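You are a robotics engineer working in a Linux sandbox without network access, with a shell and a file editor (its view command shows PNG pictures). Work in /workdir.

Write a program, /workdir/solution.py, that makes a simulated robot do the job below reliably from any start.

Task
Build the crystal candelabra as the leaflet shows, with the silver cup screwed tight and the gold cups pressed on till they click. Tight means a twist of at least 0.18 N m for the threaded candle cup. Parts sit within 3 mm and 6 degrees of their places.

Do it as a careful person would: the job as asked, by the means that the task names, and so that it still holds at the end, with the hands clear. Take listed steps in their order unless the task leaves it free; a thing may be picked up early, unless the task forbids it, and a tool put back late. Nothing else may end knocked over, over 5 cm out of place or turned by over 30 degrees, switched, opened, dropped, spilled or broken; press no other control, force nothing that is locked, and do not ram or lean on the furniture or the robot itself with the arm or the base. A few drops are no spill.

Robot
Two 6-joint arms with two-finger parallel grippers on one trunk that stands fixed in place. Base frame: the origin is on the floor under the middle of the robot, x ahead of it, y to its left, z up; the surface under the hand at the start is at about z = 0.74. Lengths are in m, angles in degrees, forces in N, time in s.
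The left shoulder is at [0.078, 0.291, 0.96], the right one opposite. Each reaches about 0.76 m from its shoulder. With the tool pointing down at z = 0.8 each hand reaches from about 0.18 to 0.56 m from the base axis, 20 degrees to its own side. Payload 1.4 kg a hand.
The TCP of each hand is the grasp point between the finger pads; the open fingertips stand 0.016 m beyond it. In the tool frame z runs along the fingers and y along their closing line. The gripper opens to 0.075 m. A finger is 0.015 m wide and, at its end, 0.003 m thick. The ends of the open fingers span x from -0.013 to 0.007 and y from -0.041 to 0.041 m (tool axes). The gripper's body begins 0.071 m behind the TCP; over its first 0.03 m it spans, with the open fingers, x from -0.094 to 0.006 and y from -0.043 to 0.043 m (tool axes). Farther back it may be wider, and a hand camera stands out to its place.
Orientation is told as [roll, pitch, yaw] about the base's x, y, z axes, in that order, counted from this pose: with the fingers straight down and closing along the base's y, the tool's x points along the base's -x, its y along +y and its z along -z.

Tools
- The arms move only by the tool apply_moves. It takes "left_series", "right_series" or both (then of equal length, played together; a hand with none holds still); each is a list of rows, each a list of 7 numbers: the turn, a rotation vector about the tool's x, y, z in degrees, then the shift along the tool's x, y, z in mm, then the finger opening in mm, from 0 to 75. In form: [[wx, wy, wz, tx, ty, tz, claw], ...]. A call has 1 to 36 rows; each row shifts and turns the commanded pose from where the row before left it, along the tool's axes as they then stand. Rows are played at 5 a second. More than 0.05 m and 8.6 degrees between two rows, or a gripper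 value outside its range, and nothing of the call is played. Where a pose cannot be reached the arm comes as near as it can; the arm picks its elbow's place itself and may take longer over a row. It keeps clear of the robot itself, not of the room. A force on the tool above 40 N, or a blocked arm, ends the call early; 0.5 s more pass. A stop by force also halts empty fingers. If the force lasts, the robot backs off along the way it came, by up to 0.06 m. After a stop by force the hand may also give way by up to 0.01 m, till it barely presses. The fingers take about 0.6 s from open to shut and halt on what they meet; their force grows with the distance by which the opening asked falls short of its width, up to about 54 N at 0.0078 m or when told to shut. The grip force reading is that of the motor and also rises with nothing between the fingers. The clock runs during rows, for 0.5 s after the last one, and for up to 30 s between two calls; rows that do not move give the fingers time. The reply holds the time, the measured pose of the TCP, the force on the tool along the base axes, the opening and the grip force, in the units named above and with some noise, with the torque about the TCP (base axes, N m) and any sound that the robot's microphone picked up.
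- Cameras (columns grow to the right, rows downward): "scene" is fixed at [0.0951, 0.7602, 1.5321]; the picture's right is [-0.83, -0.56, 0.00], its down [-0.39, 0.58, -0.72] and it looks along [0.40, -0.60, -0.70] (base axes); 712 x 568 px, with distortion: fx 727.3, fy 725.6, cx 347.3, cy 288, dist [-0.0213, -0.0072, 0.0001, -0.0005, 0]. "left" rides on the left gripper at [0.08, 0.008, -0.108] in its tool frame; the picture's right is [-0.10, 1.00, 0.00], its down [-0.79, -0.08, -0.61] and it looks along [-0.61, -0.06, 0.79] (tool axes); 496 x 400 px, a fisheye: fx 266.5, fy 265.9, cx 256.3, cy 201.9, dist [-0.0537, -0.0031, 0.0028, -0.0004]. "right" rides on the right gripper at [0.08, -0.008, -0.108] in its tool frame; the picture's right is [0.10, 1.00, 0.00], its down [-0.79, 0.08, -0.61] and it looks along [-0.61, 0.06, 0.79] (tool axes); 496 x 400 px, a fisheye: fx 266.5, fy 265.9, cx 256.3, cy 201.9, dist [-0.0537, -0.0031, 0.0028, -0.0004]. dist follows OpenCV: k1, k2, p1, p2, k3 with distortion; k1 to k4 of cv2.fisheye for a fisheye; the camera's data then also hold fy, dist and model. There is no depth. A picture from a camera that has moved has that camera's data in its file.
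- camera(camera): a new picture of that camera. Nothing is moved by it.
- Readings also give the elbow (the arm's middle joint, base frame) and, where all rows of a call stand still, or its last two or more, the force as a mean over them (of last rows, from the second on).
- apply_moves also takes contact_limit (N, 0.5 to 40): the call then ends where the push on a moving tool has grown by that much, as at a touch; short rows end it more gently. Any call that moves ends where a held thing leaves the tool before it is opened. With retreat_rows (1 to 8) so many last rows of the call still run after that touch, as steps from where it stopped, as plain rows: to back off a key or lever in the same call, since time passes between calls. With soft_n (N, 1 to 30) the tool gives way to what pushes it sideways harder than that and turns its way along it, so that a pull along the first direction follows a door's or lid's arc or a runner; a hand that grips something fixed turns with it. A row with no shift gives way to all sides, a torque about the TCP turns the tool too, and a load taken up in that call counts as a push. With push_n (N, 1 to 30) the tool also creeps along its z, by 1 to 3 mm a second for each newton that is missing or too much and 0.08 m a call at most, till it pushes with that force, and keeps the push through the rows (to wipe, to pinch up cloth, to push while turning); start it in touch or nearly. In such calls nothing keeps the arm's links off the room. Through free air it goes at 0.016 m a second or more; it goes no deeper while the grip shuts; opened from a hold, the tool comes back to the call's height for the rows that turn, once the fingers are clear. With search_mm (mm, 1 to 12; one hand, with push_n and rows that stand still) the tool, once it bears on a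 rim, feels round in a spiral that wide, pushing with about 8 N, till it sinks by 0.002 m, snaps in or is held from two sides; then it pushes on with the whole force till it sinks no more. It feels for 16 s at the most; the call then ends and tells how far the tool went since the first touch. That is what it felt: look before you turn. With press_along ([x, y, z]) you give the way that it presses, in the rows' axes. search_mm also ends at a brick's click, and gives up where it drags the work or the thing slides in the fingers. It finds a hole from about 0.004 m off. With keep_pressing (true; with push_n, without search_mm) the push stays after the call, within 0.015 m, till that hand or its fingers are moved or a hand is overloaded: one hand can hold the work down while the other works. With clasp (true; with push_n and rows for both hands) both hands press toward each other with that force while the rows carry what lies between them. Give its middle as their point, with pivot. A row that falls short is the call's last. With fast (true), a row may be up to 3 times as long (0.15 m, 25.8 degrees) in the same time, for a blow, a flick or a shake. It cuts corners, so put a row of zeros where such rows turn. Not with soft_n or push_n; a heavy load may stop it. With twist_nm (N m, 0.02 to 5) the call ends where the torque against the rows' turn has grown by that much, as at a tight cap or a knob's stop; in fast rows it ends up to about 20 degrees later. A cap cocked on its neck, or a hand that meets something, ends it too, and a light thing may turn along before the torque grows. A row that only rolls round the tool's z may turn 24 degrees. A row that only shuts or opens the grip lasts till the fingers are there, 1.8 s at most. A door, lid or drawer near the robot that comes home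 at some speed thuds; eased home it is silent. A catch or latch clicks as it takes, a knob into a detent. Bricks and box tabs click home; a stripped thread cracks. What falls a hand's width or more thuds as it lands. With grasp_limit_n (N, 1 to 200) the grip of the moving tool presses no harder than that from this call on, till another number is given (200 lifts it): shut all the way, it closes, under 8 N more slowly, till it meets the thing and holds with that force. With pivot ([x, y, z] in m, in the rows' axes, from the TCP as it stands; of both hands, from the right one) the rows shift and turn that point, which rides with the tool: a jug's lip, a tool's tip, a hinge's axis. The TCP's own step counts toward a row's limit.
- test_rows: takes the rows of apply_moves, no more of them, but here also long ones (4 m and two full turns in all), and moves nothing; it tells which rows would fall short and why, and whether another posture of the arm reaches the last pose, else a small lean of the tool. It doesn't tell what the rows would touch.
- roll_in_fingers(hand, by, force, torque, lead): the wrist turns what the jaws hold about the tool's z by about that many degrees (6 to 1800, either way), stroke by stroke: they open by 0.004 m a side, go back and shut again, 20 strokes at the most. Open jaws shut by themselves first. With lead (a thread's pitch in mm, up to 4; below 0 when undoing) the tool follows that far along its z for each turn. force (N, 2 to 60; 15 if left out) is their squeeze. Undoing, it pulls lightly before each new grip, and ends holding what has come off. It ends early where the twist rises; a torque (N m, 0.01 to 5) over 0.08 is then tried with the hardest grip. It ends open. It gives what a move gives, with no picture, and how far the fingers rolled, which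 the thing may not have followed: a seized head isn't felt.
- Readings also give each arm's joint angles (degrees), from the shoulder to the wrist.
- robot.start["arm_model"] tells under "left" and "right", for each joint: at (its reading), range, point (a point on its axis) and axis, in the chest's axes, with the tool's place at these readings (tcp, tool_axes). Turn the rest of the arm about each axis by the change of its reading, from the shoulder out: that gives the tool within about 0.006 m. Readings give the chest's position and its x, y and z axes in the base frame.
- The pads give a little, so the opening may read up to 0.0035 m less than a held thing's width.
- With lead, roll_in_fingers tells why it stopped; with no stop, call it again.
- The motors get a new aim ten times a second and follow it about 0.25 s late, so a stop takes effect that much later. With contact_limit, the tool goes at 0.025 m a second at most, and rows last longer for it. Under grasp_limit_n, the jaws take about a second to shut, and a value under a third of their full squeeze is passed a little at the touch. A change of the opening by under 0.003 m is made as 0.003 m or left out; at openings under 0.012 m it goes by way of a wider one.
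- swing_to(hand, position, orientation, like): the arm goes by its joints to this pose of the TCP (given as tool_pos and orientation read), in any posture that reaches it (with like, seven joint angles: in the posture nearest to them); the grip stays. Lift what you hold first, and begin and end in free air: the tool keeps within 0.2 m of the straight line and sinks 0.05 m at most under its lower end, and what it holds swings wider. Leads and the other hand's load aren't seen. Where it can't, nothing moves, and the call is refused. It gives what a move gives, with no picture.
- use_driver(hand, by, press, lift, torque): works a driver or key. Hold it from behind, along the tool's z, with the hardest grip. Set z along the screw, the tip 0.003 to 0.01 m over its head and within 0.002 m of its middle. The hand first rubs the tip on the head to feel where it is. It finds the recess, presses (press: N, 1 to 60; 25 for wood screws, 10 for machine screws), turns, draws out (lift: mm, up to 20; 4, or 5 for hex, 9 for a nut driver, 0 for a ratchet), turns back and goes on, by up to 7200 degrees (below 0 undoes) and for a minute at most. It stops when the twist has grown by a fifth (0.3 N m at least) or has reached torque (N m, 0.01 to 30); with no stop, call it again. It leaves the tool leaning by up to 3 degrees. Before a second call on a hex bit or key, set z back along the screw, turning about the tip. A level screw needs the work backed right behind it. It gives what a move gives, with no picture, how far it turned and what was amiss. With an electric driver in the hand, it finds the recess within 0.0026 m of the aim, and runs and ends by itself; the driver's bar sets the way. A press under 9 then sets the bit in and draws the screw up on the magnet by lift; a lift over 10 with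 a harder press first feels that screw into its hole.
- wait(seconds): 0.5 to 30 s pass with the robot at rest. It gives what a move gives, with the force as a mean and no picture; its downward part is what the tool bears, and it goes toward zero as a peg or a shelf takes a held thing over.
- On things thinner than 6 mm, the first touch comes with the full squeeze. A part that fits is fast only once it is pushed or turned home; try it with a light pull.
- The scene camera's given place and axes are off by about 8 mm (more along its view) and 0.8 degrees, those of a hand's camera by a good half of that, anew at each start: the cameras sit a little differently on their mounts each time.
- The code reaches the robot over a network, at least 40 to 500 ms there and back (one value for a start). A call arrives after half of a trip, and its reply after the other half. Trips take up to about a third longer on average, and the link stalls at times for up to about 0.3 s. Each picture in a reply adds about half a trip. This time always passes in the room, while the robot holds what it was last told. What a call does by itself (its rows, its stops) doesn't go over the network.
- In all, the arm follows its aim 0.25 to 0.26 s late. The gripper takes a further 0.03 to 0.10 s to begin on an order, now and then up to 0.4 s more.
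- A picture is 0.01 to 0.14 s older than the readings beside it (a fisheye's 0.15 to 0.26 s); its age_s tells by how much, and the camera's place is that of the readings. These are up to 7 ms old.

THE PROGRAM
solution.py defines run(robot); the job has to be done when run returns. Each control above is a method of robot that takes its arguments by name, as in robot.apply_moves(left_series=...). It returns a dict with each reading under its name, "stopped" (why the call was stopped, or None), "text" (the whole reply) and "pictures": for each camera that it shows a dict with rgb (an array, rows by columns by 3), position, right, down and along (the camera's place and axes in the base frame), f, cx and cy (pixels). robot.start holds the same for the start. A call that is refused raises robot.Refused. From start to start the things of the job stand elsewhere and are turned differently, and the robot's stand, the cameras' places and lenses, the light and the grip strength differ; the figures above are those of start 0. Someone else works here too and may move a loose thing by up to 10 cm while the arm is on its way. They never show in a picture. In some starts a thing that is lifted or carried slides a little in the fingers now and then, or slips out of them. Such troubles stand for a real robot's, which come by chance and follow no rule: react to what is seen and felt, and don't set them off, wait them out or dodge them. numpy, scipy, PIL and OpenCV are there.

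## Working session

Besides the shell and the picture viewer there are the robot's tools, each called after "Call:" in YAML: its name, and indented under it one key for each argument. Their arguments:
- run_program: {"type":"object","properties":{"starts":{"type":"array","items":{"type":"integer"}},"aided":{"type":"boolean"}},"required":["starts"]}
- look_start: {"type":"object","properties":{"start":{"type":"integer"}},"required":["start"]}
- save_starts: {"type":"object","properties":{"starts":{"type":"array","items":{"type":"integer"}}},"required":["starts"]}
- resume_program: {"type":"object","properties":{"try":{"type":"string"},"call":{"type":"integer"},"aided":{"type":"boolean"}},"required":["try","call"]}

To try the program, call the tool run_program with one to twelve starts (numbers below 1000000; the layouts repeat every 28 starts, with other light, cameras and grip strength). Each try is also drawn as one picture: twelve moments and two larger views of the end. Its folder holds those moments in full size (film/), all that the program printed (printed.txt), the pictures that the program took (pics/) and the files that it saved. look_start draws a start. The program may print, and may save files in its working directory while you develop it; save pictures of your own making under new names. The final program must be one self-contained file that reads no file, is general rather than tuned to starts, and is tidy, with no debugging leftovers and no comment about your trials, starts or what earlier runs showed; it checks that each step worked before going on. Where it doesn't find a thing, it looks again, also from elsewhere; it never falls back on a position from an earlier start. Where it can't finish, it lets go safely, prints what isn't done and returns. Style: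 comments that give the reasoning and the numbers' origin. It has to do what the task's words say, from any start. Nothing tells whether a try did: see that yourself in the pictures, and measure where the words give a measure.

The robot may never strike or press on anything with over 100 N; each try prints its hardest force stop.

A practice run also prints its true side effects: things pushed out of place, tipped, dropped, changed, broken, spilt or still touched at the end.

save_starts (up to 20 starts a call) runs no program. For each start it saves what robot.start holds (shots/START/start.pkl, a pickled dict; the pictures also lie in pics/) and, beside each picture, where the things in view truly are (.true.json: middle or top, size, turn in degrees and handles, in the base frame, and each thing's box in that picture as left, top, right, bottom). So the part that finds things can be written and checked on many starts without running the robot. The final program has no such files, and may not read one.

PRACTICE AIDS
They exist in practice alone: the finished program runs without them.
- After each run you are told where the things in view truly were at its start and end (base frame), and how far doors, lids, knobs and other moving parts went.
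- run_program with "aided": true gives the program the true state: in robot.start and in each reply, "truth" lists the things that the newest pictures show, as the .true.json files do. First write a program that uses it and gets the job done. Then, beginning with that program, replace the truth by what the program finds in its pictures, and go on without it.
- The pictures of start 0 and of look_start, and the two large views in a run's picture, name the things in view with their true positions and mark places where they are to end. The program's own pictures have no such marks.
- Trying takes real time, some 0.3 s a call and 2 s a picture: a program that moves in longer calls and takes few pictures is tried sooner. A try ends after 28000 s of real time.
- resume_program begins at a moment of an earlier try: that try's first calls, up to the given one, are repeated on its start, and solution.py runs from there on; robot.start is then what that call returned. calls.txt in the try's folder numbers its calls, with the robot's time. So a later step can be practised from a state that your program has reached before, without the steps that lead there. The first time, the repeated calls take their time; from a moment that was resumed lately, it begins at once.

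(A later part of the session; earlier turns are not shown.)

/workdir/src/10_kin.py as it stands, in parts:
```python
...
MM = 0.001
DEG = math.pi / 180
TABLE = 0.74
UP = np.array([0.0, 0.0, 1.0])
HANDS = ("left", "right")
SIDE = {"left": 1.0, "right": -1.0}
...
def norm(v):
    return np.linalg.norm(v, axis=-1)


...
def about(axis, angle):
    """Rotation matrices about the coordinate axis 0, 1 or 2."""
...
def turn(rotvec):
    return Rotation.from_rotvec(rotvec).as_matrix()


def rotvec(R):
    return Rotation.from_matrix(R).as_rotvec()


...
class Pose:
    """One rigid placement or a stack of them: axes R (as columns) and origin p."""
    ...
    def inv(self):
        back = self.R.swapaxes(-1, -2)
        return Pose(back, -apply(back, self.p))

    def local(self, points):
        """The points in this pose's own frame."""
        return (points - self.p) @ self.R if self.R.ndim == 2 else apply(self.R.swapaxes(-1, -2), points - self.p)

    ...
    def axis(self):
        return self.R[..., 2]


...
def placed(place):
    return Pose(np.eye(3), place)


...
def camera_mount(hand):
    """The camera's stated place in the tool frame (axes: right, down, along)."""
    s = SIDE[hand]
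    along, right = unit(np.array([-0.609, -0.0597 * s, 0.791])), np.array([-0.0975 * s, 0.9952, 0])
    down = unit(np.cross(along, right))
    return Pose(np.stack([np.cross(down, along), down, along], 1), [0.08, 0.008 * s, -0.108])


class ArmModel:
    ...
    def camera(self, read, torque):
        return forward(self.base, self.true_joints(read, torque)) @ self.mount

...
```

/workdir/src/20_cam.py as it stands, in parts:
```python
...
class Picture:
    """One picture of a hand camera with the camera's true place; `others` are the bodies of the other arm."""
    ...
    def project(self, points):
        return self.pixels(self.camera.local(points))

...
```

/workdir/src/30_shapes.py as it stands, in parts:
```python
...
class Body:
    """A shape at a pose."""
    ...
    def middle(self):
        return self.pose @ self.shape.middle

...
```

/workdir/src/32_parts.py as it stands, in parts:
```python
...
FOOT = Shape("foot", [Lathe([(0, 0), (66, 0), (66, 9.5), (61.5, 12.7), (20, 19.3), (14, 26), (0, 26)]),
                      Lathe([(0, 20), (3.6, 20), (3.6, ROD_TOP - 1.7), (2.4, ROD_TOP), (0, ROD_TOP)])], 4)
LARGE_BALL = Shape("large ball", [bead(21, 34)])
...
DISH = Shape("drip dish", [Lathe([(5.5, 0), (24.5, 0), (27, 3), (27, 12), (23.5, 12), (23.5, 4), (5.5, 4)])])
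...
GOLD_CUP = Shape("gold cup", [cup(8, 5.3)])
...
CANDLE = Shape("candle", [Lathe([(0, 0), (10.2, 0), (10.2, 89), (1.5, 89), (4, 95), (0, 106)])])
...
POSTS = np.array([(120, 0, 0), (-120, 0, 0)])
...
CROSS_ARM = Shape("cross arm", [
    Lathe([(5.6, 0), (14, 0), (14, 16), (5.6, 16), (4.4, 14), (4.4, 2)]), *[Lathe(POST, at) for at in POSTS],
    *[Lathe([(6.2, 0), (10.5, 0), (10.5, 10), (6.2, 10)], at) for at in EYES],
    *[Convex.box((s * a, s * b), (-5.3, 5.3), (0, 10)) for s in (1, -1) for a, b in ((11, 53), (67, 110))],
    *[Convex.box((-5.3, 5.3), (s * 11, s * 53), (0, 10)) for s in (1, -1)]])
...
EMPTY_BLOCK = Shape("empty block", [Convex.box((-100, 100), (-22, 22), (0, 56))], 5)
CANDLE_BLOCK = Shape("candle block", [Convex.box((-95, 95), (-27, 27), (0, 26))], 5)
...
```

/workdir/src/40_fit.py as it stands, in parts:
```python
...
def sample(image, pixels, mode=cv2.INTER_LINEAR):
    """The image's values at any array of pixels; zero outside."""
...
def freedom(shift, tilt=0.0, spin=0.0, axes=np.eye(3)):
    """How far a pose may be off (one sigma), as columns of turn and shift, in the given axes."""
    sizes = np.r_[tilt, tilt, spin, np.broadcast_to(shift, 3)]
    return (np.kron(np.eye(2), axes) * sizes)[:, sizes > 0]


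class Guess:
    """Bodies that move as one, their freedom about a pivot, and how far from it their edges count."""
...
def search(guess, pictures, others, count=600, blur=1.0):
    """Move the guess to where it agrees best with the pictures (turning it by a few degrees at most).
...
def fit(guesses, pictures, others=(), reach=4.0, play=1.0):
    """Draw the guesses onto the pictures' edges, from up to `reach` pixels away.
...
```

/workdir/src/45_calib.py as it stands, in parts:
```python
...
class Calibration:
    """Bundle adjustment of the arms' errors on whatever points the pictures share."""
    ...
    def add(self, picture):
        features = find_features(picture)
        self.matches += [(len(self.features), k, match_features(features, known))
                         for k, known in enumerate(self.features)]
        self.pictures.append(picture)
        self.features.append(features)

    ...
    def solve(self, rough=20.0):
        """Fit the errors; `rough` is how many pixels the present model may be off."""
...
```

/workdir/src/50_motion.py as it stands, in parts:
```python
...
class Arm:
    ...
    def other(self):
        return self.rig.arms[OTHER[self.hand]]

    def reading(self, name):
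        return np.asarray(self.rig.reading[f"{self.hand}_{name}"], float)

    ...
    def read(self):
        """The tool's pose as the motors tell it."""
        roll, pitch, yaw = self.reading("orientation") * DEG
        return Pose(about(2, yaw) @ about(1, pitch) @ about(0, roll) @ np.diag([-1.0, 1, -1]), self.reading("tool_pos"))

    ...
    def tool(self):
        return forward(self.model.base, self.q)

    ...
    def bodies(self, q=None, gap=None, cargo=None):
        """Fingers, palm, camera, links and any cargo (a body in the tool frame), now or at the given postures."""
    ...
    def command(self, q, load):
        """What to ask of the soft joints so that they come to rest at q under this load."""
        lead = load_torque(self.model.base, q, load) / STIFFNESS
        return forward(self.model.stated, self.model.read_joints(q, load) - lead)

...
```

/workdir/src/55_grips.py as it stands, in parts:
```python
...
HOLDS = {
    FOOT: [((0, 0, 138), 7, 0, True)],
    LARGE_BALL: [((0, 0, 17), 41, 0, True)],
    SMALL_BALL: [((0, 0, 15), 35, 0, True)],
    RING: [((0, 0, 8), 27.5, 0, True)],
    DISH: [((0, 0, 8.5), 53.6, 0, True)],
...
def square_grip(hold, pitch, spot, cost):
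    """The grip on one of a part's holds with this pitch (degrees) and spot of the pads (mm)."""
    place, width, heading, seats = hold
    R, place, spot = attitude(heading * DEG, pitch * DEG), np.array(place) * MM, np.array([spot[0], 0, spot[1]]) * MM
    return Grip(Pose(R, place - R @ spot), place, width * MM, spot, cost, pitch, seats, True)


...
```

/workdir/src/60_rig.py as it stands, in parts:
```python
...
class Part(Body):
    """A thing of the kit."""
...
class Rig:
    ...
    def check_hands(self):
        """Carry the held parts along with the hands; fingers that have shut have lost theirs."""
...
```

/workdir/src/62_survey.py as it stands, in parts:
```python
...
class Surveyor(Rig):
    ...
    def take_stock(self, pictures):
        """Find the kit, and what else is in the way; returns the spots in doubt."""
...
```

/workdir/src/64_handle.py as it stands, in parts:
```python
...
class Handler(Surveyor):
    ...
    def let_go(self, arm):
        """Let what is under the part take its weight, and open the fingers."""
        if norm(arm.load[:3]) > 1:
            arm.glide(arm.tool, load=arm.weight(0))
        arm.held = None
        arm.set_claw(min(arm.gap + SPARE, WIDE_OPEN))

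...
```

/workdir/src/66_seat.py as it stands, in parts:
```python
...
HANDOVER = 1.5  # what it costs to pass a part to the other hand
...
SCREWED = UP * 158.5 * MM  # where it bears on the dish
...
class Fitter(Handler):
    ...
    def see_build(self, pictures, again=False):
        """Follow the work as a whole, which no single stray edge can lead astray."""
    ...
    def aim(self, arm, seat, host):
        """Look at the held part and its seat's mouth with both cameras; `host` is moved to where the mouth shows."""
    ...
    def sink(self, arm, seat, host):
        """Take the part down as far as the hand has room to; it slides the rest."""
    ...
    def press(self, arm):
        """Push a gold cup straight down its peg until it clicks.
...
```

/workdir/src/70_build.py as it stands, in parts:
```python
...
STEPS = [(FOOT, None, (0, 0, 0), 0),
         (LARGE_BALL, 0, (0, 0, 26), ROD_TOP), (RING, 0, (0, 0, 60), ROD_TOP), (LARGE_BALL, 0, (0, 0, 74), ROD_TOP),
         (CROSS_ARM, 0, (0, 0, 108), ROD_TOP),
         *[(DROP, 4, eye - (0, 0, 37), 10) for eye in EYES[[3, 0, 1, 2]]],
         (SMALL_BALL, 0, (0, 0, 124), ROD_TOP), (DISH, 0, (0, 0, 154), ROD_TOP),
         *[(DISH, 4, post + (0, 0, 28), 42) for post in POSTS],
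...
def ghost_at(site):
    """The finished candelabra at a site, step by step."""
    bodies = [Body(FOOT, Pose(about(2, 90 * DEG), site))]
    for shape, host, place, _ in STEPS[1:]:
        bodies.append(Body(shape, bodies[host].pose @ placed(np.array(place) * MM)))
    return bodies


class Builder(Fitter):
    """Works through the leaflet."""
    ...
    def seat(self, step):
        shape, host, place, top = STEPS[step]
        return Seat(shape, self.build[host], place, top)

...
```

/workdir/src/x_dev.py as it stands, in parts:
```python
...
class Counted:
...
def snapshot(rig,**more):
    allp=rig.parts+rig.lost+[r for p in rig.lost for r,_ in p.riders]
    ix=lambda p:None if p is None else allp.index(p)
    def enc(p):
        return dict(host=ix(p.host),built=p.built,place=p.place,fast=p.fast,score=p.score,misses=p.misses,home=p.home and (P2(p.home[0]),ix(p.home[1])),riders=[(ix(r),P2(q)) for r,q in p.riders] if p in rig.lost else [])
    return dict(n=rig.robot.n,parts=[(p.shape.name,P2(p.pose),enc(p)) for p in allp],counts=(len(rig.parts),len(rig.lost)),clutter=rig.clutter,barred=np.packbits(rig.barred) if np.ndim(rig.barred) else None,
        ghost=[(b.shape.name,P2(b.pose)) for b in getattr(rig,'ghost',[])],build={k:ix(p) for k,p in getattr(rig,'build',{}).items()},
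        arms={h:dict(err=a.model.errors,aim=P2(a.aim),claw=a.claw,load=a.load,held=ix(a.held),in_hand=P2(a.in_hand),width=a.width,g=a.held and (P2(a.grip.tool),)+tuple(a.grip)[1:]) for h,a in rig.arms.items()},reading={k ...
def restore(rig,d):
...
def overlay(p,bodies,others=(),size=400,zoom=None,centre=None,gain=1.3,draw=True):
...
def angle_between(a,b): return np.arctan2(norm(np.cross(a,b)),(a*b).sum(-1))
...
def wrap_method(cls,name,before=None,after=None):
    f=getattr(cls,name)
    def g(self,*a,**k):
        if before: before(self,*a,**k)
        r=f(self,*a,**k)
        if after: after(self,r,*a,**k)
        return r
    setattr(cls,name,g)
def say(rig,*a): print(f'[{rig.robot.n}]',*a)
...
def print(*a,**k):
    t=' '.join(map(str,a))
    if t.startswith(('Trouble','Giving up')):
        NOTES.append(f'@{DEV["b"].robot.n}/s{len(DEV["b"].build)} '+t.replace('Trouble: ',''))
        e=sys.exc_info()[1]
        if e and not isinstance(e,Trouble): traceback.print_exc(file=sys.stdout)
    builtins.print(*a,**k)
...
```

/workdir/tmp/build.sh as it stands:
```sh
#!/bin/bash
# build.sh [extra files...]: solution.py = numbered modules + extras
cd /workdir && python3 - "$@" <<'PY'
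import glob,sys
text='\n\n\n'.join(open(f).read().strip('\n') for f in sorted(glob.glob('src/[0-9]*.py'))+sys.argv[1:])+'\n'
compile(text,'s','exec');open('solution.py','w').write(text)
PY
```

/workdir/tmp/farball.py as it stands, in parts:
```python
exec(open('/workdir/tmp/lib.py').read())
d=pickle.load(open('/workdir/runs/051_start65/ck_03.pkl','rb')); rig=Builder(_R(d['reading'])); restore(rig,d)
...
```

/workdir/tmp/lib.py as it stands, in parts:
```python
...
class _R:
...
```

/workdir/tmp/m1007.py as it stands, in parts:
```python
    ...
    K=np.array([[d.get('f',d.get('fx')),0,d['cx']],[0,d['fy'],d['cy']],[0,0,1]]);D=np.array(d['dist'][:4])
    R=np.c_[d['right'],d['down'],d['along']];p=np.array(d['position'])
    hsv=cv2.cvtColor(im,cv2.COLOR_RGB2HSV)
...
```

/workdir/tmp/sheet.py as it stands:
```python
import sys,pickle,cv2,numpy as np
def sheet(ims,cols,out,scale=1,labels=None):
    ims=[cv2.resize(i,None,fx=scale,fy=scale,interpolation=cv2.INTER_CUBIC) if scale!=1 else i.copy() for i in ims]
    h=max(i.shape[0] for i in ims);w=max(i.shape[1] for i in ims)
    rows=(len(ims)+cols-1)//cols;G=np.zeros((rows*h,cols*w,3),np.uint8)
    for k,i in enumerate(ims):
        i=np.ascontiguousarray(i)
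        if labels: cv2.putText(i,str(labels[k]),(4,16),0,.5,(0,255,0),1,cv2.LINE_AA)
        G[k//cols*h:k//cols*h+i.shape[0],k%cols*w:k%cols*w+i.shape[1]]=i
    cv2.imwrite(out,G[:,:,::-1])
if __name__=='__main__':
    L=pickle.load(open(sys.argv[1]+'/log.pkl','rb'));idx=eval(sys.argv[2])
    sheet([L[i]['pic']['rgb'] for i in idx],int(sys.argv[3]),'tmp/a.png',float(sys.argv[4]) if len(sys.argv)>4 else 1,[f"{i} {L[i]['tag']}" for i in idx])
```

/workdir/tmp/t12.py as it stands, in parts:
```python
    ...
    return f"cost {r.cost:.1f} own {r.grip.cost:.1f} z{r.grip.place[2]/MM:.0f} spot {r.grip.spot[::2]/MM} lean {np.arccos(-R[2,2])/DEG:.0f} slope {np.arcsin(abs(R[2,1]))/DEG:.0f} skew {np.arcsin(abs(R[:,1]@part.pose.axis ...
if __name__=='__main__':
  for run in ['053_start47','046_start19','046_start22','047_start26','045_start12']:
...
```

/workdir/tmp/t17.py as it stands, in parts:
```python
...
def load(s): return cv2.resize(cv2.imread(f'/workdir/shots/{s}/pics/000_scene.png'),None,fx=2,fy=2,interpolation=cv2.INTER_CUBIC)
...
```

```bash
cd /workdir; sed -n '6,200p' src/47_chart.py
```

```text
MAT_EDGE = 0.27  # the grey mat begins somewhat nearer than this; before it the table is bare wood
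OBLONG = (CROSS_ARM, EMPTY_BLOCK, CANDLE_BLOCK)
# The colours of things, the main one first, as `tints` gives them (red over green, green over blue).
GOLD, DULL_GOLD, WOOD, GREY = (0.25, 0.72), (0.18, 0.5), (0.31, 0.4), (0, 0)
COLOURS = {FOOT: [GOLD], CROSS_ARM: [GOLD, DULL_GOLD], RING: [DULL_GOLD, GOLD], GOLD_CUP: [DULL_GOLD, GOLD],
           EMPTY_BLOCK: [WOOD], CANDLE_BLOCK: [WOOD], DISH: [GREY], LARGE_BALL: [GREY], SILVER_CUP: [(0.12, 0.03)],
           SMALL_BALL: [(0.44, -0.12)], DROP: [(0.28, -0.44), (0.12, -0.2), GOLD, DULL_GOLD], CANDLE: [(0.3, -0.05)]}


def disc(radius):
    return cv2.getStructuringElement(cv2.MORPH_ELLIPSE, (2 * radius + 1, 2 * radius + 1))


def tints(picture):
    """Per pixel: brightness, red over green, green over blue (logarithms) and edge strength, less those of the mat."""
    mix = np.array([[1 / 3, 1 / 3, 1 / 3], [1, -1, 0], [0, 1, -1]], np.float32)
    logs = np.log(cv2.GaussianBlur(picture.rgb.astype(np.float32), (0, 0), 0.7) + 8) @ mix.T
    slope = np.sqrt(sum((cv2.Scharr(logs, cv2.CV_32F, *d) ** 2).sum(2) for d in ((1, 0), (0, 1)))) / 32
    values = np.dstack([logs, cv2.GaussianBlur(slope, (0, 0), 1.5)])
    # Most of what lies in the arms' reach is bare mat.
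    pixels = picture.project(grid(np.arange(0.25, 0.65, 0.01), np.arange(-0.55, 0.55, 0.01), [TABLE]))
    shown = sample(picture.free, pixels, cv2.INTER_NEAREST) > 0
    return values - np.median(sample(values, pixels[shown]) if shown.sum() > 50 else values[picture.free > 0], 0)


def oddness(values):
    """How little such tints look like the mat or a shadow on it: from 1 on, something is there.

    Each bound lies just over what the mat's own grain and the soft edges of shadows give.
    """
    return np.maximum.reduce([values[..., 3] / 0.035, norm(values[..., 1:3]) / 0.07, values[..., 0] / 0.35])


def resting(shape, tilt, yaw):
    """The pose in which a shape rests on the table with its middle over the origin."""
    R = about(2, yaw) @ about(1, tilt)
    return Pose(R, np.r_[-(R @ shape.middle)[:2], TABLE - (shape.hull @ R[2]).min()])


class Chart:
    """The table from above, as most of the pictures that look past the known bodies agree on it.

    Each cell holds the tints there and the slant of the lines of sight (x and y per height).
    `barred` marks cells that an earlier chart has shown to lie under some wide thing.
    """

    CELL, LEVEL = 2 * MM, TABLE + 8 * MM
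    CELLS = grid(np.arange(0.14, 0.86, CELL), np.arange(-0.76, 0.76, CELL), [LEVEL])[:, :, 0]

    def __init__(self, pictures, known, barred=False):
        self.pictures, self.barred = pictures, barred
        views = [self.view(picture, known) for picture in pictures]
        middle = np.maximum(sum(shown for shown, _ in views) - 1, 0) // 2
        self.values = np.zeros(middle.shape + (6,), np.float32)
        layers = np.empty((len(views),) + middle.shape, np.float16)
        for channel in range(6):  # one at a time, to spare memory
            layers.fill(np.nan)
            for layer, (shown, values) in zip(layers, views):
                layer[shown] = values[:, channel]
            layers.sort(0)
            self.values[..., channel] = np.nan_to_num(np.take_along_axis(layers, middle[None], 0)[0])

    def view(self, picture, known):
        """The cells that a picture shows, and its values for them."""
        way = picture.camera.p - self.CELLS
        shown = norm(way[..., :2]) < 1.4 * way[..., 2]  # flatter views smear a thing over the cells behind it
        pixels = picture.project(self.CELLS[shown])
        free = sample(picture.blank(picture.free.copy(), known + picture.others), pixels, cv2.INTER_NEAREST) > 0
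        shown[shown] = free
        values = np.c_[sample(tints(picture), pixels[free]), way[shown][:, :2] / way[shown][:, 2:]]
        return shown, values.astype(np.float16)

    def footprint(self, body):
        """The cells under a body that stands over the origin, on a square round it."""
        half = int(body.shape.radius / self.CELL) + 7
        mask = np.zeros((2 * half + 1, 2 * half + 1), np.uint8)
        for solid in body.shape.solids:
            dots = (body.pose @ solid.creases[0])[:, 1::-1] / self.CELL + half
            cv2.fillConvexPoly(mask, cv2.convexHull((dots * 4).astype(np.int32)), 1, shift=2)
        return mask

    def erase(self, body, margin=12 * MM):
        """Make the chart show bare mat where a known body is."""
        near = norm(self.CELLS - body.middle) < body.shape.radius + margin
        near[near] = body.distance(self.CELLS[near]) < margin
        self.values[near, :4] = 0

    def wide(self):
        """The cells of the mat under things wider than any small part (76 mm or more), such as the leaflet."""
        odd = (oddness(self.values) > 0.6) & (self.CELLS[..., 0] > MAT_EDGE)
        return self.barred | (cv2.dilate(cv2.erode(odd.astype(np.uint8), disc(19)), disc(21)) > 0)

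    def seeds(self, shape, tilt, count):
        """The likeliest places of a shape that rests with this tilt: how likely, and the poses worth trying there."""
        odd = np.clip(oddness(self.values), 0, 1)
        alike = [np.exp(-0.5 * (norm(self.values[..., 1:3] - colour) / 0.13) ** 2) * odd
                 for colour in np.float32(COLOURS[shape])]
        # Its main colour has to be near, and it is no piece of something much wider than itself.
        evidence = np.minimum(np.max(alike, 0), cv2.dilate(alike[0], disc(11)))
        if shape not in OBLONG and shape is not FOOT:
            evidence *= ~self.wide()
        yaws = np.arange(0, 180, 5) if shape in OBLONG else np.arange(0, 360, 20) if tilt % 180 else [0]
        bodies = [Body(shape, resting(shape, tilt * DEG, yaw * DEG)) for yaw in yaws]
        maps, seeds = np.empty((len(yaws),) + odd.shape, np.float32), []
        for k, inside in enumerate(map(self.footprint, bodies)):
            beside = cv2.dilate(inside, disc(6)) - cv2.dilate(inside, disc(3))
            maps[k] = cv2.filter2D(evidence, -1, inside / inside.sum() - 0.8 * beside / beside.sum())
        # What stands higher than the chart's level shows too far from the cameras.
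        places = self.CELLS[..., :2] + self.values[..., 4:] * (min(bodies[0].middle[2], TABLE + 30 * MM) - self.LEVEL)
        best = maps.max(0) * ((from_shoulder(places) < 0.79) & (places[..., 0] > 0.17))  # within the arms' reach
        while len(seeds) < count and best.max() > 0.12:
            apart = norm(self.CELLS - self.CELLS[np.unravel_index(best.argmax(), best.shape)])
            near, at = maps[:, apart < 9 * MM], places[apart < 9 * MM]
            good = np.nonzero(near.max(1) >= (1 if shape in OBLONG else 0.75) * near.max())[0]
            seeds.append((best.max(), [bodies[k].pose.shifted(np.r_[at[near[k].argmax()], 0]) for k in good]))
            best[apart < max(28 * MM, 0.6 * shape.radius)] = 0
        return seeds

    def clutter(self):
        """Surface dots of whatever else stands on the mat, as high as no two pictures show the mat behind it."""
        odd = cv2.morphologyEx((oddness(self.values) > 1).astype(np.uint8), cv2.MORPH_OPEN, disc(3))
        odd = ndimage.binary_fill_holes(odd & (self.CELLS[..., 0] > MAT_EDGE))[::4, ::4]
        heights = np.arange(2, 320, 8) * MM
        points = (self.CELLS[::4, ::4] * [1, 1, 0])[:, :, None] + UP * (TABLE + heights[:, None])
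        through = np.zeros((odd.sum(), len(heights)))
        for picture in self.pictures:
            bare = picture.blank(picture.free & (oddness(tints(picture)) < 0.6), picture.others)
            below = points[odd][..., 2] < picture.camera.p[2] - 0.03
            through += below * sample(cv2.erode(bare, disc(1)), picture.project(points[odd]), cv2.INTER_NEAREST)
        solid = np.zeros(points.shape[:3], bool)
        solid[odd] = np.logical_and.accumulate(through < 2, 1)
        return points[solid & ~ndimage.binary_erosion(solid, border_value=1)]


def best_views(body, pictures, others, count):
    """The pictures that show most of a body."""
    dots = body.dots()[::max(1, len(body.shape.dots) // 24)]
    worth = []
    for picture in pictures:
        shown = dots[sample(picture.free, picture.project(dots), cv2.INTER_NEAREST) > 0]
        if len(shown):
            shown = shown[~hidden(shown + UP * 8 * MM, picture.camera.p, others + picture.others)]
        worth.append(len(shown) / norm(picture.camera.p - body.middle) ** 2)
    return [pictures[k] for k in np.argsort(worth)[::-1][:count] if worth[k] > 0]


def on_table(bodies, shift, spin, rise=0.0):
    """A guess for a body that, with all that it bears, may have been shifted and turned on the table."""
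    upright = bodies[0].shape not in OBLONG and abs(bodies[0].pose.axis[2]) > 0.99
    return Guess(bodies, freedom([shift, shift, rise], 0, 0 if upright else spin))


def try_poses(shape, poses, pictures, others, rise=0.0):
    """Fit a shape from the most promising of these poses; returns the best guess, with its score."""
    views = best_views(Body(shape, poses[0]), pictures, others, 8)
    shift, spin = (9 * MM, 3 * DEG) if shape in OBLONG else (5 * MM, 7 * DEG)
    guesses = [on_table([Body(shape, pose)], shift, spin, max(rise - 1.5 * MM, 0)) for pose in poses]
    if len(guesses) > 5:
        guesses = sorted(guesses, key=lambda guess: -search(guess, views[:5], others, 400, 1.5))[:5]
    for k, rough in enumerate(guesses):
        search(rough, views, others, 600, 1.5)
        guesses[k] = on_table(rough.bodies, 2 * MM, spin / 2, rise)
        search(guesses[k], views, others, 600)
        fit([guesses[k]], views, others)
    return max(guesses, key=lambda guess: guess.score)
```

```bash
cd /workdir; export OMP_NUM_THREADS=1 OPENBLAS_NUM_THREADS=1; cat > tmp/replay.py <<'E'
# offline: rebuild a calibrated rig from the pictures of a production run
exec(open('/workdir/tmp/lib.py').read())
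import json,os
from PIL import Image
def data(run,name):
    d=json.load(open(f'/workdir/runs/{run}/pics/{name}.json')); d['rgb']=np.array(Image.open(f'/workdir/runs/{run}/pics/{name}.png').convert('RGB')); return d
def names(run): return sorted([os.path.basename(f)[:-4] for f in glob.glob(f'/workdir/runs/{run}/pics/*.png') if not os.path.basename(f).startswith('000')],key=lambda s:int(s.split('_')[0]))
def put_arm(rig,hand,d,gap):
    told=Pose(turn(rotvec(np.array([d['right'],d['down'],d['along']]).T)),d['position'])@camera_mount(hand).inv()
    from scipy.spatial.transform import Rotation as Ro
    rig.reading[f'{hand}_orientation']=Ro.from_matrix(told.R@np.diag([-1.0,1,-1])).as_euler('xyz',degrees=True); rig.reading[f'{hand}_tool_pos']=told.p; rig.reading[f'{hand}_finger_gap']=gap
    rig.arms[hand].claw=gap
def blank_rig():
    return Builder(_R({f'{h}_{k}':v for h in HANDS for k,v in dict(orientation=[0,-25,0],tool_pos=[.33,.38*SIDE[h],1.03],finger_gap=.075).items()}))
def pic(rig,run,name,gap=.075):
    a=rig.arms[name.split('_')[1]]; d=data(run,name); put_arm(rig,a.hand,d,gap); p=Picture(d,a.model,gap,a.other.bodies()); p.n=name; return p
def surveyed(run):
    f=f'/workdir/tmp/surv_{run}.pkl'; rig=blank_rig()
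    if os.path.exists(f): restore(rig,pickle.load(open(f,'rb'))); return rig
    pics=[]
    for n in names(run)[:38]:
        rig.reading=dict(blank_rig().reading); pics.append(pic(rig,run,n))
    c=Calibration({h:a.model for h,a in rig.arms.items()})
    for p in pics: c.add(p)
    c.solve(); rig.take_stock(pics)
    pickle.dump(snapshot(rig),open(f,'wb')); return rig
def stand(rig,site,yaw,steps):
    """replace the first steps' parts by the built work"""
    rig.parts=[p for p in rig.parts if p.shape in (EMPTY_BLOCK,CANDLE_BLOCK,CANDLE)]; rig.lost=[]
    for k in steps:
        sh,host,place,_=STEPS[k]; p=Part(sh); p.built=True; p.place=np.array(place)*MM
        if k: p.host=rig.build[host]; p.pose=Pose(about(2,yaw*DEG) if sh is CROSS_ARM else np.eye(3),p.host.pose@p.place)
        else: p.pose=placed(np.r_[site,TABLE])
        rig.build[k]=p; rig.parts.append(p)
if __name__=='__main__':
    rig=surveyed(sys.argv[1]); print([(str(p),p.middle.round(3).tolist()) for p in rig.parts if p.shape in (FOOT,LARGE_BALL,DISH,CROSS_ARM)],[str(p) for p in rig.lost])
E
(time python3 tmp/replay.py 064_start1019) 2>&1 | tail -5 & (python3 tmp/replay.py 064_start1016) 2>&1 | tail -2; wait
```

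```text
[('foot', [0.331, -0.01, 0.825]), ('cross arm', [0.261, 0.366, 0.761]), ('drip dish', [0.33, -0.192, 0.746]), ('drip dish', [0.26, -0.29, 0.746]), ('drip dish', [0.209, 0.048, 0.746]), ('large ball', [0.369, 0.128, 0.757]), ('large ball', [0.578, 0.413, 0.757])] []

real	1m34.305s
user	1m32.527s
sys	0m0.689s
[('foot', [0.459, 0.002, 0.825]), ('cross arm', [0.371, 0.329, 0.761]), ('drip dish', [0.251, -0.088, 0.746]), ('drip dish', [0.328, -0.447, 0.746]), ('drip dish', [0.505, -0.124, 0.746]), ('large ball', [0.355, -0.133, 0.757]), ('large ball', [0.663, 0.272, 0.757])] []
```

```bash
cd /workdir; export OMP_NUM_THREADS=1 OPENBLAS_NUM_THREADS=1; cat > tmp/r1019.py <<'E'
__name__='x'; exec(open('/workdir/tmp/replay.py').read())
run='064_start1019'; rig=surveyed(run)
site=np.array([0.3205,0.1215])
def fresh(): stand(rig,site,87,range(15))
def wide(bodies,p,others,**k):
    bs=[Body(b.shape,b.pose) for b in bodies]; g=Guess(bs,freedom(7*MM),**k); search(g,[p],others,6000,1.5); g2=Guess(bs,freedom(1.5*MM),**k); search(g2,[p],others); fit([g2],[p],others,play=0.1); return (bs[0].pose.p-bodies[0].pose.p)/MM,round(g2.score,2),int(g2.seen)
ims=[]
for l,r in (('957_left','958_right'),('961_left','962_right'),('974_left','975_right'),('980_left','981_right')):
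    pic(rig,run,r,.041); pl=pic(rig,run,l,.028); pr=pic(rig,run,r,.041); fresh(); whole=list(rig.build.values()); peg=rig.build[4].pose@(POSTS[1]*MM+UP*.042)
    print(l,'cams',(pl.camera.p-peg)/MM,(pr.camera.p-peg)/MM,'q',rig.arms['left'].q/DEG,rig.arms['right'].q/DEG)
    for p in (pl,pr): print('  ',p.n,'work off',wide(whole,p,[]),'near peg',wide([rig.build[4],rig.build[12]],p,[],pivot=peg,within=.04))
    rig.see_build([pl,pr]); print('   see_build: peg',(rig.build[4].pose@(POSTS[1]*MM+UP*.042)-peg)/MM,'foot',(rig.build[0].pose.p[:2]-site)/MM,'nudge',rig.arms['right'].nudge[3:]/MM); rig.arms['right'].nudge[:]=0
    cup=Body(GOLD_CUP,placed(pl.tool@np.array([0,0,.006])-UP*.025))
    g=Guess([cup],freedom(5*MM,3*DEG)); search(g,[pl],whole,6000,1.5); g=Guess([cup],freedom(2*MM,2*DEG)); search(g,[pl],whole); fit([g],[pl],whole,play=.1)
    print('   cup by left',(cup.pose.p-peg)/MM,round(g.score,2),'band in tool',pl.tool.local(cup.pose@(UP*.025))/MM,'by right',wide([cup],pr,whole))
    if l in('957_left','974_left'): ims+=[overlay(p,[cup]+whole,[],size=390,zoom=z,centre=peg+UP*.01) for p,z in ((pl,100),(pr,70))]
cv2.imwrite('tmp/a.png',np.hstack(ims)[:,:,::-1])
E
rm -f tmp/a.png; python3 tmp/r1019.py
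```

```text
957_left cams [-93.67  96.02  28.58] [ -48.17 -154.19   44.29] q [-56.18 -11.11  55.77 -17.26  13.73  -8.91] [20.09 20.76 27.55 13.35 35.06 25.94]
   957_left work off (array([ 2.77, -0.61, -0.09]), np.float64(0.3), 1687) near peg (array([ 3.04, -0.82,  0.21]), np.float64(0.34), 712)
   958_right work off (array([ 1.16, -0.67, -0.01]), np.float64(0.31), 1898) near peg (array([ 2.22,  0.45, -0.66]), np.float64(0.42), 586)
   see_build: peg [ 2.83 -0.57 -0.19] foot [ 2.19 -0.01] nudge [0. 0. 0.]
   cup by left [ 1.87  1.51 22.73] 0.63 band in tool [-0.1   0.89  4.06] by right (array([-0.23,  2.76, -0.91]), np.float64(0.38), 192)
961_left cams [-93.78  92.34   7.98] [ -48.27 -154.19   44.19] q [-56.98  -8.04  59.72 -26.49  14.46  -8.78] [20.09 20.77 27.58 13.34 35.06 25.95]
   961_left work off (array([ 2.51, -1.39, -0.28]), np.float64(0.34), 1869) near peg (array([ 2.59, -1.25, -0.33]), np.float64(0.37), 669)
   962_right work off (array([ 1.36, -0.07, -0.17]), np.float64(0.32), 1700) near peg (array([ 2.06,  0.12, -0.46]), np.float64(0.4), 590)
   see_build: peg [ 2.83 -0.69 -0.35] foot [2.06 0.54] nudge [0. 0. 0.]
   cup by left [ 0.75 -2.06  6.91] 0.65 band in tool [0.15 0.56 4.45] by right (array([-0.43,  1.48,  0.21]), np.float64(0.49), 227)
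974_left cams [-91.33  90.95  -5.44] [ -48.37 -154.19   43.99] q [-57.58  -6.32  64.33 -37.63  16.04  -7.72] [20.09 20.81 27.6  13.32 35.08 25.96]
   974_left work off (array([ 2.89, -1.92, -0.79]), np.float64(0.32), 1801) near peg (array([ 3.11, -2.  , -0.93]), np.float64(0.48), 460)
   975_right work off (array([ 1.6 , -0.12, -0.19]), np.float64(0.31), 1640) near peg (array([ 2.4 ,  0.09, -0.47]), np.float64(0.39), 589)
   see_build: peg [ 2.96 -0.62 -0.68] foot [1.97 0.33] nudge [0. 0. 0.]
   cup by left [ 3.03 -2.22  5.65] 0.54 band in tool [-0.74  0.49  3.74] by right (array([-0.81,  2.99, -0.58]), np.float64(0.27), 201)
980_left cams [-89.11  90.73 -18.99] [ -48.37 -154.19   43.99] q [-57.68  -2.58  65.85 -43.43  16.2   -6.84] [20.09 20.82 27.6  13.32 35.09 25.96]
   980_left work off (array([ 3.18, -1.42, -0.87]), np.float64(0.32), 1928) near peg (array([ 2.78, -0.94, -1.1 ]), np.float64(0.43), 467)
   981_right work off (array([ 1.39, -0.68,  0.12]), np.float64(0.31), 1471) near peg (array([ 2.25, -0.21, -0.23]), np.float64(0.33), 568)
   see_build: peg [ 3.53 -2.17 -0.56] foot [ 2.99 -0.77] nudge [0. 0. 0.]
   cup by left [ 3.47 -1.9  -7.44] 0.65 band in tool [-0.16  0.76  3.81] by right (array([-0.94,  1.39,  0.47]), np.float64(0.38), 218)
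```

```bash
cd /workdir; python3 - <<'E'
import glob,re,collections
rows=[];texts=collections.Counter()
for f in sorted(glob.glob('runs/0[456]*/printed.txt')):
    t=open(f).read()
    for m in re.finditer(r'##### 1[45] gold cup(.*?)(?===|\Z)',t,re.S):
        s=m.group(1)
        tk=re.findall(r'TAKE gold cup.*? (left|right) cost (\S+) pitch (\S+)',s)
        ent=re.findall(r'\[(\d+)\] entered gold',s); sn=re.findall(r'\[(\d+)\] apply_moves:.*snap',s)
        if tk and ent and sn: rows.append(('H' if 'HANDOVER' in s else int(tk[-1][2]),int(sn[-1])-int(ent[-1])))
        for l in re.findall(r'apply_moves: (.*)',s):
            if 'snap' not in l: texts[re.sub(r'[\d.]+','#',l)[:150]]+=1
d=collections.defaultdict(list)
for p,n in rows: d[p].append(n)
for p in sorted(d,key=str): print(p,sorted(d[p]))
print(texts.most_common(8))
E
grep -h -i "blocked" runs/0[0-6]*/printed.txt | sed 's/[0-9.]\+/#/g' | cut -c1-220 | sort | uniq -c | sort -rn | head -6
```

```text
-36 [4]
54 [4, 5, 7, 7, 8]
60 [6, 6, 7, 8, 8]
66 [5, 6, 6, 6, 7, 7, 7, 8, 22]
78 [5, 6]
H [3, 3, 3, 4, 4, 4, 4, 4, 4, 4, 4, 5, 5, 5, 5, 5, 5, 5, 5, 5, 5, 5, 5, 5, 5, 5, 5, 5, 5, 6, 6, 6, 6, 6, 6, 6, 6, 6, 7, 7, 7, 8, 8, 23]
[('stops so far: #, the hardest at # N', 125), ('stopped in row # (right hand): the held thing left the tool; the commanded pose is now the measured one', 1)]
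      1 the right arm was stopped in row # (right hand): the arm was blocked (forearm on the robot's body); the commanded pose is now the measured one
      1    [#] apply_moves: the left forearm leant on something, up to # N | hardest press of base, trunk or arm so far: # N | stops so far: # | stopped in row # (left hand): the arm was blocked (forearm on something outside); t
      1    [#] apply_moves: right hand out of reach, approached as far as the arm can: row # (row #: the arm would meet the robot's body; short by # m and # degrees) | the right forearm leant on something, up to # N | stops so f
```

```bash
cd /workdir; export OMP_NUM_THREADS=1 OPENBLAS_NUM_THREADS=1; cat > tmp/mk1019.py <<'E'
__name__='x'; exec(open('/workdir/tmp/replay.py').read())
run='064_start1019'; rig=surveyed(run)
pic(rig,run,'981_right',.041); pl=pic(rig,run,'980_left',.028); pr=pic(rig,run,'981_right',.041)
stand(rig,np.array([0.3225,0.1215]),87,range(15)); rig.see_build([pl,pr]); whole=list(rig.build.values())
for k in (13,14): rig.build[k].fast=True
rig.build[13].place=SCREWED
cup=Part(GOLD_CUP,placed(pl.tool@np.array([0,0,.004])-UP*.025))
g=Guess([cup],freedom(2*MM,2*DEG)); search(g,[pl],whole); fit([g],[pl],whole,play=.1)
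a=rig.arms['left']; rig.parts.append(cup); a.held=cup; a.in_hand=a.tool.inv()@cup.pose; a.width=.028; a.claw=0
pitch=np.arccos(-a.tool.axis[2])/DEG; print('pitch',pitch); a.grip=square_grip(HOLDS[GOLD_CUP][0],pitch,(0,6),0.1)
rig.ghost=ghost_at(rig.build[0].pose.p)
d=snapshot(rig); del d['reading']; d['n']=921; pickle.dump(d,open('tmp/st1019.pkl','wb'))
E
python3 tmp/mk1019.py; cat > tmp/x_press.py <<'E'
def run(robot):
    b=Builder(Counted(robot)); restore(b,pickle.load(open('/workdir/tmp/st1019.pkl','rb')))
    for a in b.arms.values(): a.aim=a.command(a.q,a.load)
    a=b.arms['left']; b.check_hands(); seat=b.seat(15)
    wrap_method(Arm,'play',None,lambda s,r,aims,**k:say(b,'play',r,'load',s.load[2],'cup',(s.held.pose.p-seat.host.pose@seat.place)/MM if s.held else None,'tilt',s.held and round(angle_between(s.held.pose.axis,UP)/DEG,1),'F',s.reading('contact_force'),'aim-read',(s.aim.p-s.read.p)/MM))
    b.sink(a,seat,seat.host); b.press(a); b.let_go(a)
E
tmp/build.sh src/x_dev.py tmp/x_press.py
```

```text
pitch 71.83492142282266
```

Call:
resume_program:
  try: "064_start1019"
  call: 921

```text
start 1019: the program ran to its end; ended at 1442 s after 12 calls; force stops 0; side effects: none; picture: runs/065_start1019/film.png
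truly, at the start (base frame, m): candelabra foot middle [0.33, -0.008, 0.825], turned 11.0 degrees; large crystal ball middle [0.576, 0.415, 0.757], turned 69.0 degrees; spacer ring middle [0.617, 0.526, 0.747], turned 39.0 degrees; large crystal ball middle [0.367, 0.13, 0.757], turned -55.0 degrees; cross arm middle [0.261, 0.369, 0.761], turned -102.0 degrees; small crystal ball middle [0.437, 0.165, 0.755], turned 169.0 degrees; drip dish middle [0.207, 0.051, 0.746], turned -4.0 degrees; drip dish middle [0.258, -0.288, 0.746], turned 132.0 degrees; drip dish middle [0.328, -0.19, 0.746], turned -36.0 degrees; taper candle middle [0.457, -0.142, 0.798], turned -88.0 degrees; taper candle middle [0.459, -0.204, 0.798], turned -88.0 degrees; taper candle middle [0.46, -0.266, 0.798], turned -88.0 degrees; crystal drop middle [0.385, 0.34, 0.746], turned 159.0 degrees; crystal drop middle [0.636, 0.415, 0.746], turned -171.0 degrees; crystal drop middle [0.267, 0.546, 0.746], turned -99.0 degrees; crystal drop middle [0.517, 0.105, 0.746], turned 176.0 degrees
truly, at the end (base frame, m): candelabra foot middle [0.319, 0.123, 0.825], turned 39.0 degrees; large crystal ball middle [0.319, 0.123, 0.831], turned 7.0 degrees; spacer ring middle [0.319, 0.124, 0.807], turned -12.0 degrees; large crystal ball middle [0.319, 0.124, 0.783], turned 66.0 degrees; cross arm middle [0.319, 0.124, 0.869], turned -93.0 degrees; small crystal ball middle [0.319, 0.124, 0.879], turned 176.0 degrees; drip dish middle [0.32, 0.124, 0.9], turned 26.0 degrees; drip dish middle [0.313, 0.005, 0.882], turned 160.0 degrees; drip dish middle [0.325, 0.244, 0.882], turned 12.0 degrees; taper candle middle [0.457, -0.142, 0.798], turned -88.0 degrees; taper candle middle [0.459, -0.204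, 0.798], turned -88.0 degrees; taper candle middle [0.46, -0.266, 0.798], turned -88.0 degrees; crystal drop middle [0.321, 0.184, 0.841], turned 109.0 degrees; crystal drop middle [0.259, 0.128, 0.841], turned -175.0 degrees; crystal drop middle [0.315, 0.063, 0.841], turned 47.0 degrees; crystal drop middle [0.378, 0.121, 0.841], turned 59.0 degrees
[922] play None load 0.0 cup [ 0.56 -1.58  1.14] tilt 0.5 F [-0.3  0.   1.1] aim-read [-0.23  0.41 -0.15]
[922] lower 1.2 short 0.1 lag [-0.23  0.4  -0.14] z 141.4
[923] play None load 0.0 cup [ 0.78 -1.44  1.35] tilt 0.4 F [-0.6  1.1  0.8] aim-read [-0.53  0.31 -0.35]
[924] play None load 4.0 cup [ 0.11 -2.33  2.15] tilt 0.7 F [ 0.5 -0.7  2.7] aim-read [ -4.81   7.1  -16.05]
[925] play None load 7.0 cup [-0.03 -2.99  2.73] tilt 0.5 F [ 1.3 -2.3  4.9] aim-read [ -8.9   13.05 -26.86]
[926] play None load 10.0 cup [-0.41 -2.95  2.38] tilt 0.8 F [ 3.6 -4.3  5.7] aim-read [-12.94  18.55 -36.57]
[927] play None load 12.0 cup [-0.59 -2.95  1.91] tilt 0.7 F [ 2.5 -3.4  8.2] aim-read [-16.04  22.76 -43.3 ]
   [928] apply_moves: left hand out of reach, approached as far as the arm can: row 1 (row 1: the arm would meet the robot's body; short by 0.008 m and 2.0 degrees)
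[929] play held back by its reach load 14.0 cup [-1.39 -4.24  2.52] tilt 0.9 F [ 1.4 -1.6 11. ] aim-read [-19.79  25.72 -50.72]
   [930] apply_moves: left hand out of reach, approached as far as the arm can: row 1 (row 1: the arm would meet the robot's body; short by 0.011 m and 2.0 degrees)
   [931] wait: heard: snap
[931] play held back by its reach load 16.0 cup [-1.13 -4.77  3.06] tilt 1.0 F [ 2.3 -4.3  9.2] aim-read [-23.03  30.38 -56.96]
[932] play None load 0.0 cup [-0.19 -1.47  1.64] tilt 0.4 F [-1.1  0.5 -5.4] aim-read [-0.74 -2.7   1.92]
The gold cup has clicked.
[933] play None load 0.0 cup None tilt None F [-1.4  1.8 -0.4] aim-read [ -4.24   2.2  -12.68]
```

```bash
cd /workdir; python3 - <<'E'
import glob,re
for f in sorted(glob.glob('runs/0[456]*/printed.txt')):
    L=open(f).read().split('\n')
    for i,l in enumerate(L):
        if l.startswith('Trouble') and 'slipped' in l and any('TAKE' in x for x in L):
            ev=[x for x in L[:i] if re.match(r'\[\d+\] (closed|line_up|lined|lower|HANDOVER|SETDOWN|entered)',x)]
            cl=[x for x in ev if 'closed' in x][-1]; n=re.findall(r'\[(\d+)\]',' '.join(L[i-3:i]))
            ln=[x for x in L[i:i+12] if 'LOOKNEAR' in x]; rg=[x for x in L[i:i+60] if 'regain' in x]
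            print(f[5:17],l[13:24],'|',ev[-1].split()[1],'calls since grip',n and int(n[-1])-int(re.findall(r'\d+',cl)[0]),'|',ln and re.findall(r'\[[^\]]*\]',ln[0])[1],'->',rg and re.findall(r'\[[^\]]*\]',rg[0])[1])
E
sed -n '/^class Shape/,$p' src/30_shapes.py
```

```text
041_start16/ drip dish s | closed calls since grip 3 | [0.42 0.02 0.91] -> [0.39 0.03 0.75]
041_start16/ silver cup  | HANDOVER calls since grip 4 | [ 0.42 -0.18  0.84] -> [ 0.43 -0.09  0.76]
047_start23/ gold cup sl | HANDOVER calls since grip 4 | [ 0.62 -0.28  0.9 ] -> [ 0.62 -0.15  0.75]
050_start31/ silver cup  | HANDOVER calls since grip 4 | [ 0.34 -0.31  0.82] -> [ 0.38 -0.33  0.75]
050_start32/ foot slippe | closed calls since grip 1 | [ 0.39 -0.27  0.87] -> [ 0.36 -0.28  0.82]
050_start32/ drip dish s | closed calls since grip 4 | [0.45 0.14 0.95] -> [0.54 0.18 0.75]
051_start42/ foot slippe | closed calls since grip 1 | [0.55 0.08 0.87] -> [0.53 0.06 0.82]
051_start43/ gold cup sl | closed calls since grip 1 | [ 0.45 -0.31  0.78] -> [ 0.44 -0.31  0.75]
057_start53/ large ball  | closed calls since grip 4 | [0.42 0.07 0.96] -> [ 0.59 -0.17  0.76]
057_start55/ drop slippe | closed calls since grip 1 | [0.42 0.08 0.77] -> [0.41 0.08 0.75]
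060_start72/ large ball  | closed calls since grip 4 | [0.53 0.1  0.87] -> [0.57 0.13 0.76]
class Shape:
    """A union of solids, with dots on its surface about `step` mm apart."""

    def __init__(self, name, solids, step=3.0):
        self.name, self.solids = name, solids
        dots = np.concatenate([solid.dots(step * MM) for solid in solids])
        self.hull = dots[ConvexHull(dots).vertices]
        self.corners = thin_out(self.hull, 10 * MM)
        self.dots = thin_out(np.r_[self.hull, dots], 0.8 * step * MM)
        self.middle = (dots.min(0) + dots.max(0)) / 2
        self.radius = norm(dots - self.middle).max()
        self.creases = [np.concatenate(column) for column in zip(*[solid.creases for solid in solids])]

    def distance(self, points):
        return np.minimum.reduce([solid.distance(points) for solid in self.solids])

    def edges(self, eye):
        """Outlines and sharp creases that face the eye: points, tangents, outward normals, weights."""
        points, tangents, one, two, length = self.creases
        front = ((eye - points) * one).sum(1) > 0, ((eye - points) * two).sum(1) > 0
        outline = front[0] != front[1]
        # A crease between two lit faces shows from some 40 degrees on, and less clearly than an outline.
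        keep = outline | (front[0] & front[1] & ((one * two).sum(1) < 0.75))
        found = [(points[keep], tangents[keep], unit(one + two)[keep], (length * np.where(outline, 1, 0.6))[keep])]
        return [np.concatenate(column) for column in zip(*found, *[solid.flanks(eye) for solid in self.solids])]


class Body:
    """A shape at a pose."""

    def __init__(self, shape, pose):
        self.shape, self.pose = shape, pose

    @property
    def middle(self):
        return self.pose @ self.shape.middle

    def dots(self):
        return self.pose @ self.shape.dots

    def distance(self, points):
        return self.shape.distance(self.pose.local(points))


def hidden(points, eye, bodies):
    """Which points a body or the table hides from the eye (by marching along each line of sight)."""
    way, far = unit(eye - points), norm(eye - points)
    blocked = points[:, 2] < TABLE - 2 * MM
    for body in bodies:
        along = ((body.middle - points) * way).sum(1)
        half = np.sqrt(np.maximum(body.shape.radius**2 - norm(body.middle - points) ** 2 + along**2, 0))
        gone, end = np.maximum(along - half, 0), np.minimum(along + half, far - 15 * MM)
        live = np.nonzero(~blocked & (gone < end))[0]
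        start, heading = body.pose.local(points), way @ body.pose.R
        while len(live):
            gap = body.shape.distance(start[live] + heading[live] * gone[live, None])
            blocked[live[gap < 0]] = True
            gone[live] += np.maximum(gap, 1 * MM + 0.02 * gone[live])
            live = live[(gap >= 0) & (gone[live] < end[live])]
    return blocked
```

```bash
cd /workdir; export OMP_NUM_THREADS=1 OPENBLAS_NUM_THREADS=1; cat > tmp/v1016.py <<'E'
__name__='x'; exec(open('/workdir/tmp/replay.py').read())
run='064_start1016'; rig=surveyed(run); N=names(run)
cams=[l.split() for l in open(f'runs/{run}/calls.txt') if 'camera' in l]
at=np.array([0.361,0.0645,0.755]); ims=[]; first=None
for n,c in zip(N,cams):
    if not 900<float(c[1])<1330: continue
    p=pic(rig,run,n); d=p.camera.p-at; px=p.project(at)
    if norm(d)<0.33 and sample(p.free,px[None],cv2.INTER_NEAREST)[0]:
        im=overlay(p,[Body(DISH,placed(at))],size=195,zoom=16/norm(d),centre=at,draw=False); cv2.putText(im,f'{n} c{c[0]}',(2,12),0,.42,(255,255,0),1); ims.append(im)
print(len(ims)); ims=ims[-24:]; ims+=[0*ims[0]]*(-len(ims)%8)
cv2.imwrite('tmp/a.png',np.vstack([np.hstack(ims[k:k+8]) for k in range(0,len(ims),8)])[:,:,::-1])
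E
rm -f tmp/a.png; python3 tmp/v1016.py
```

```text
8
```

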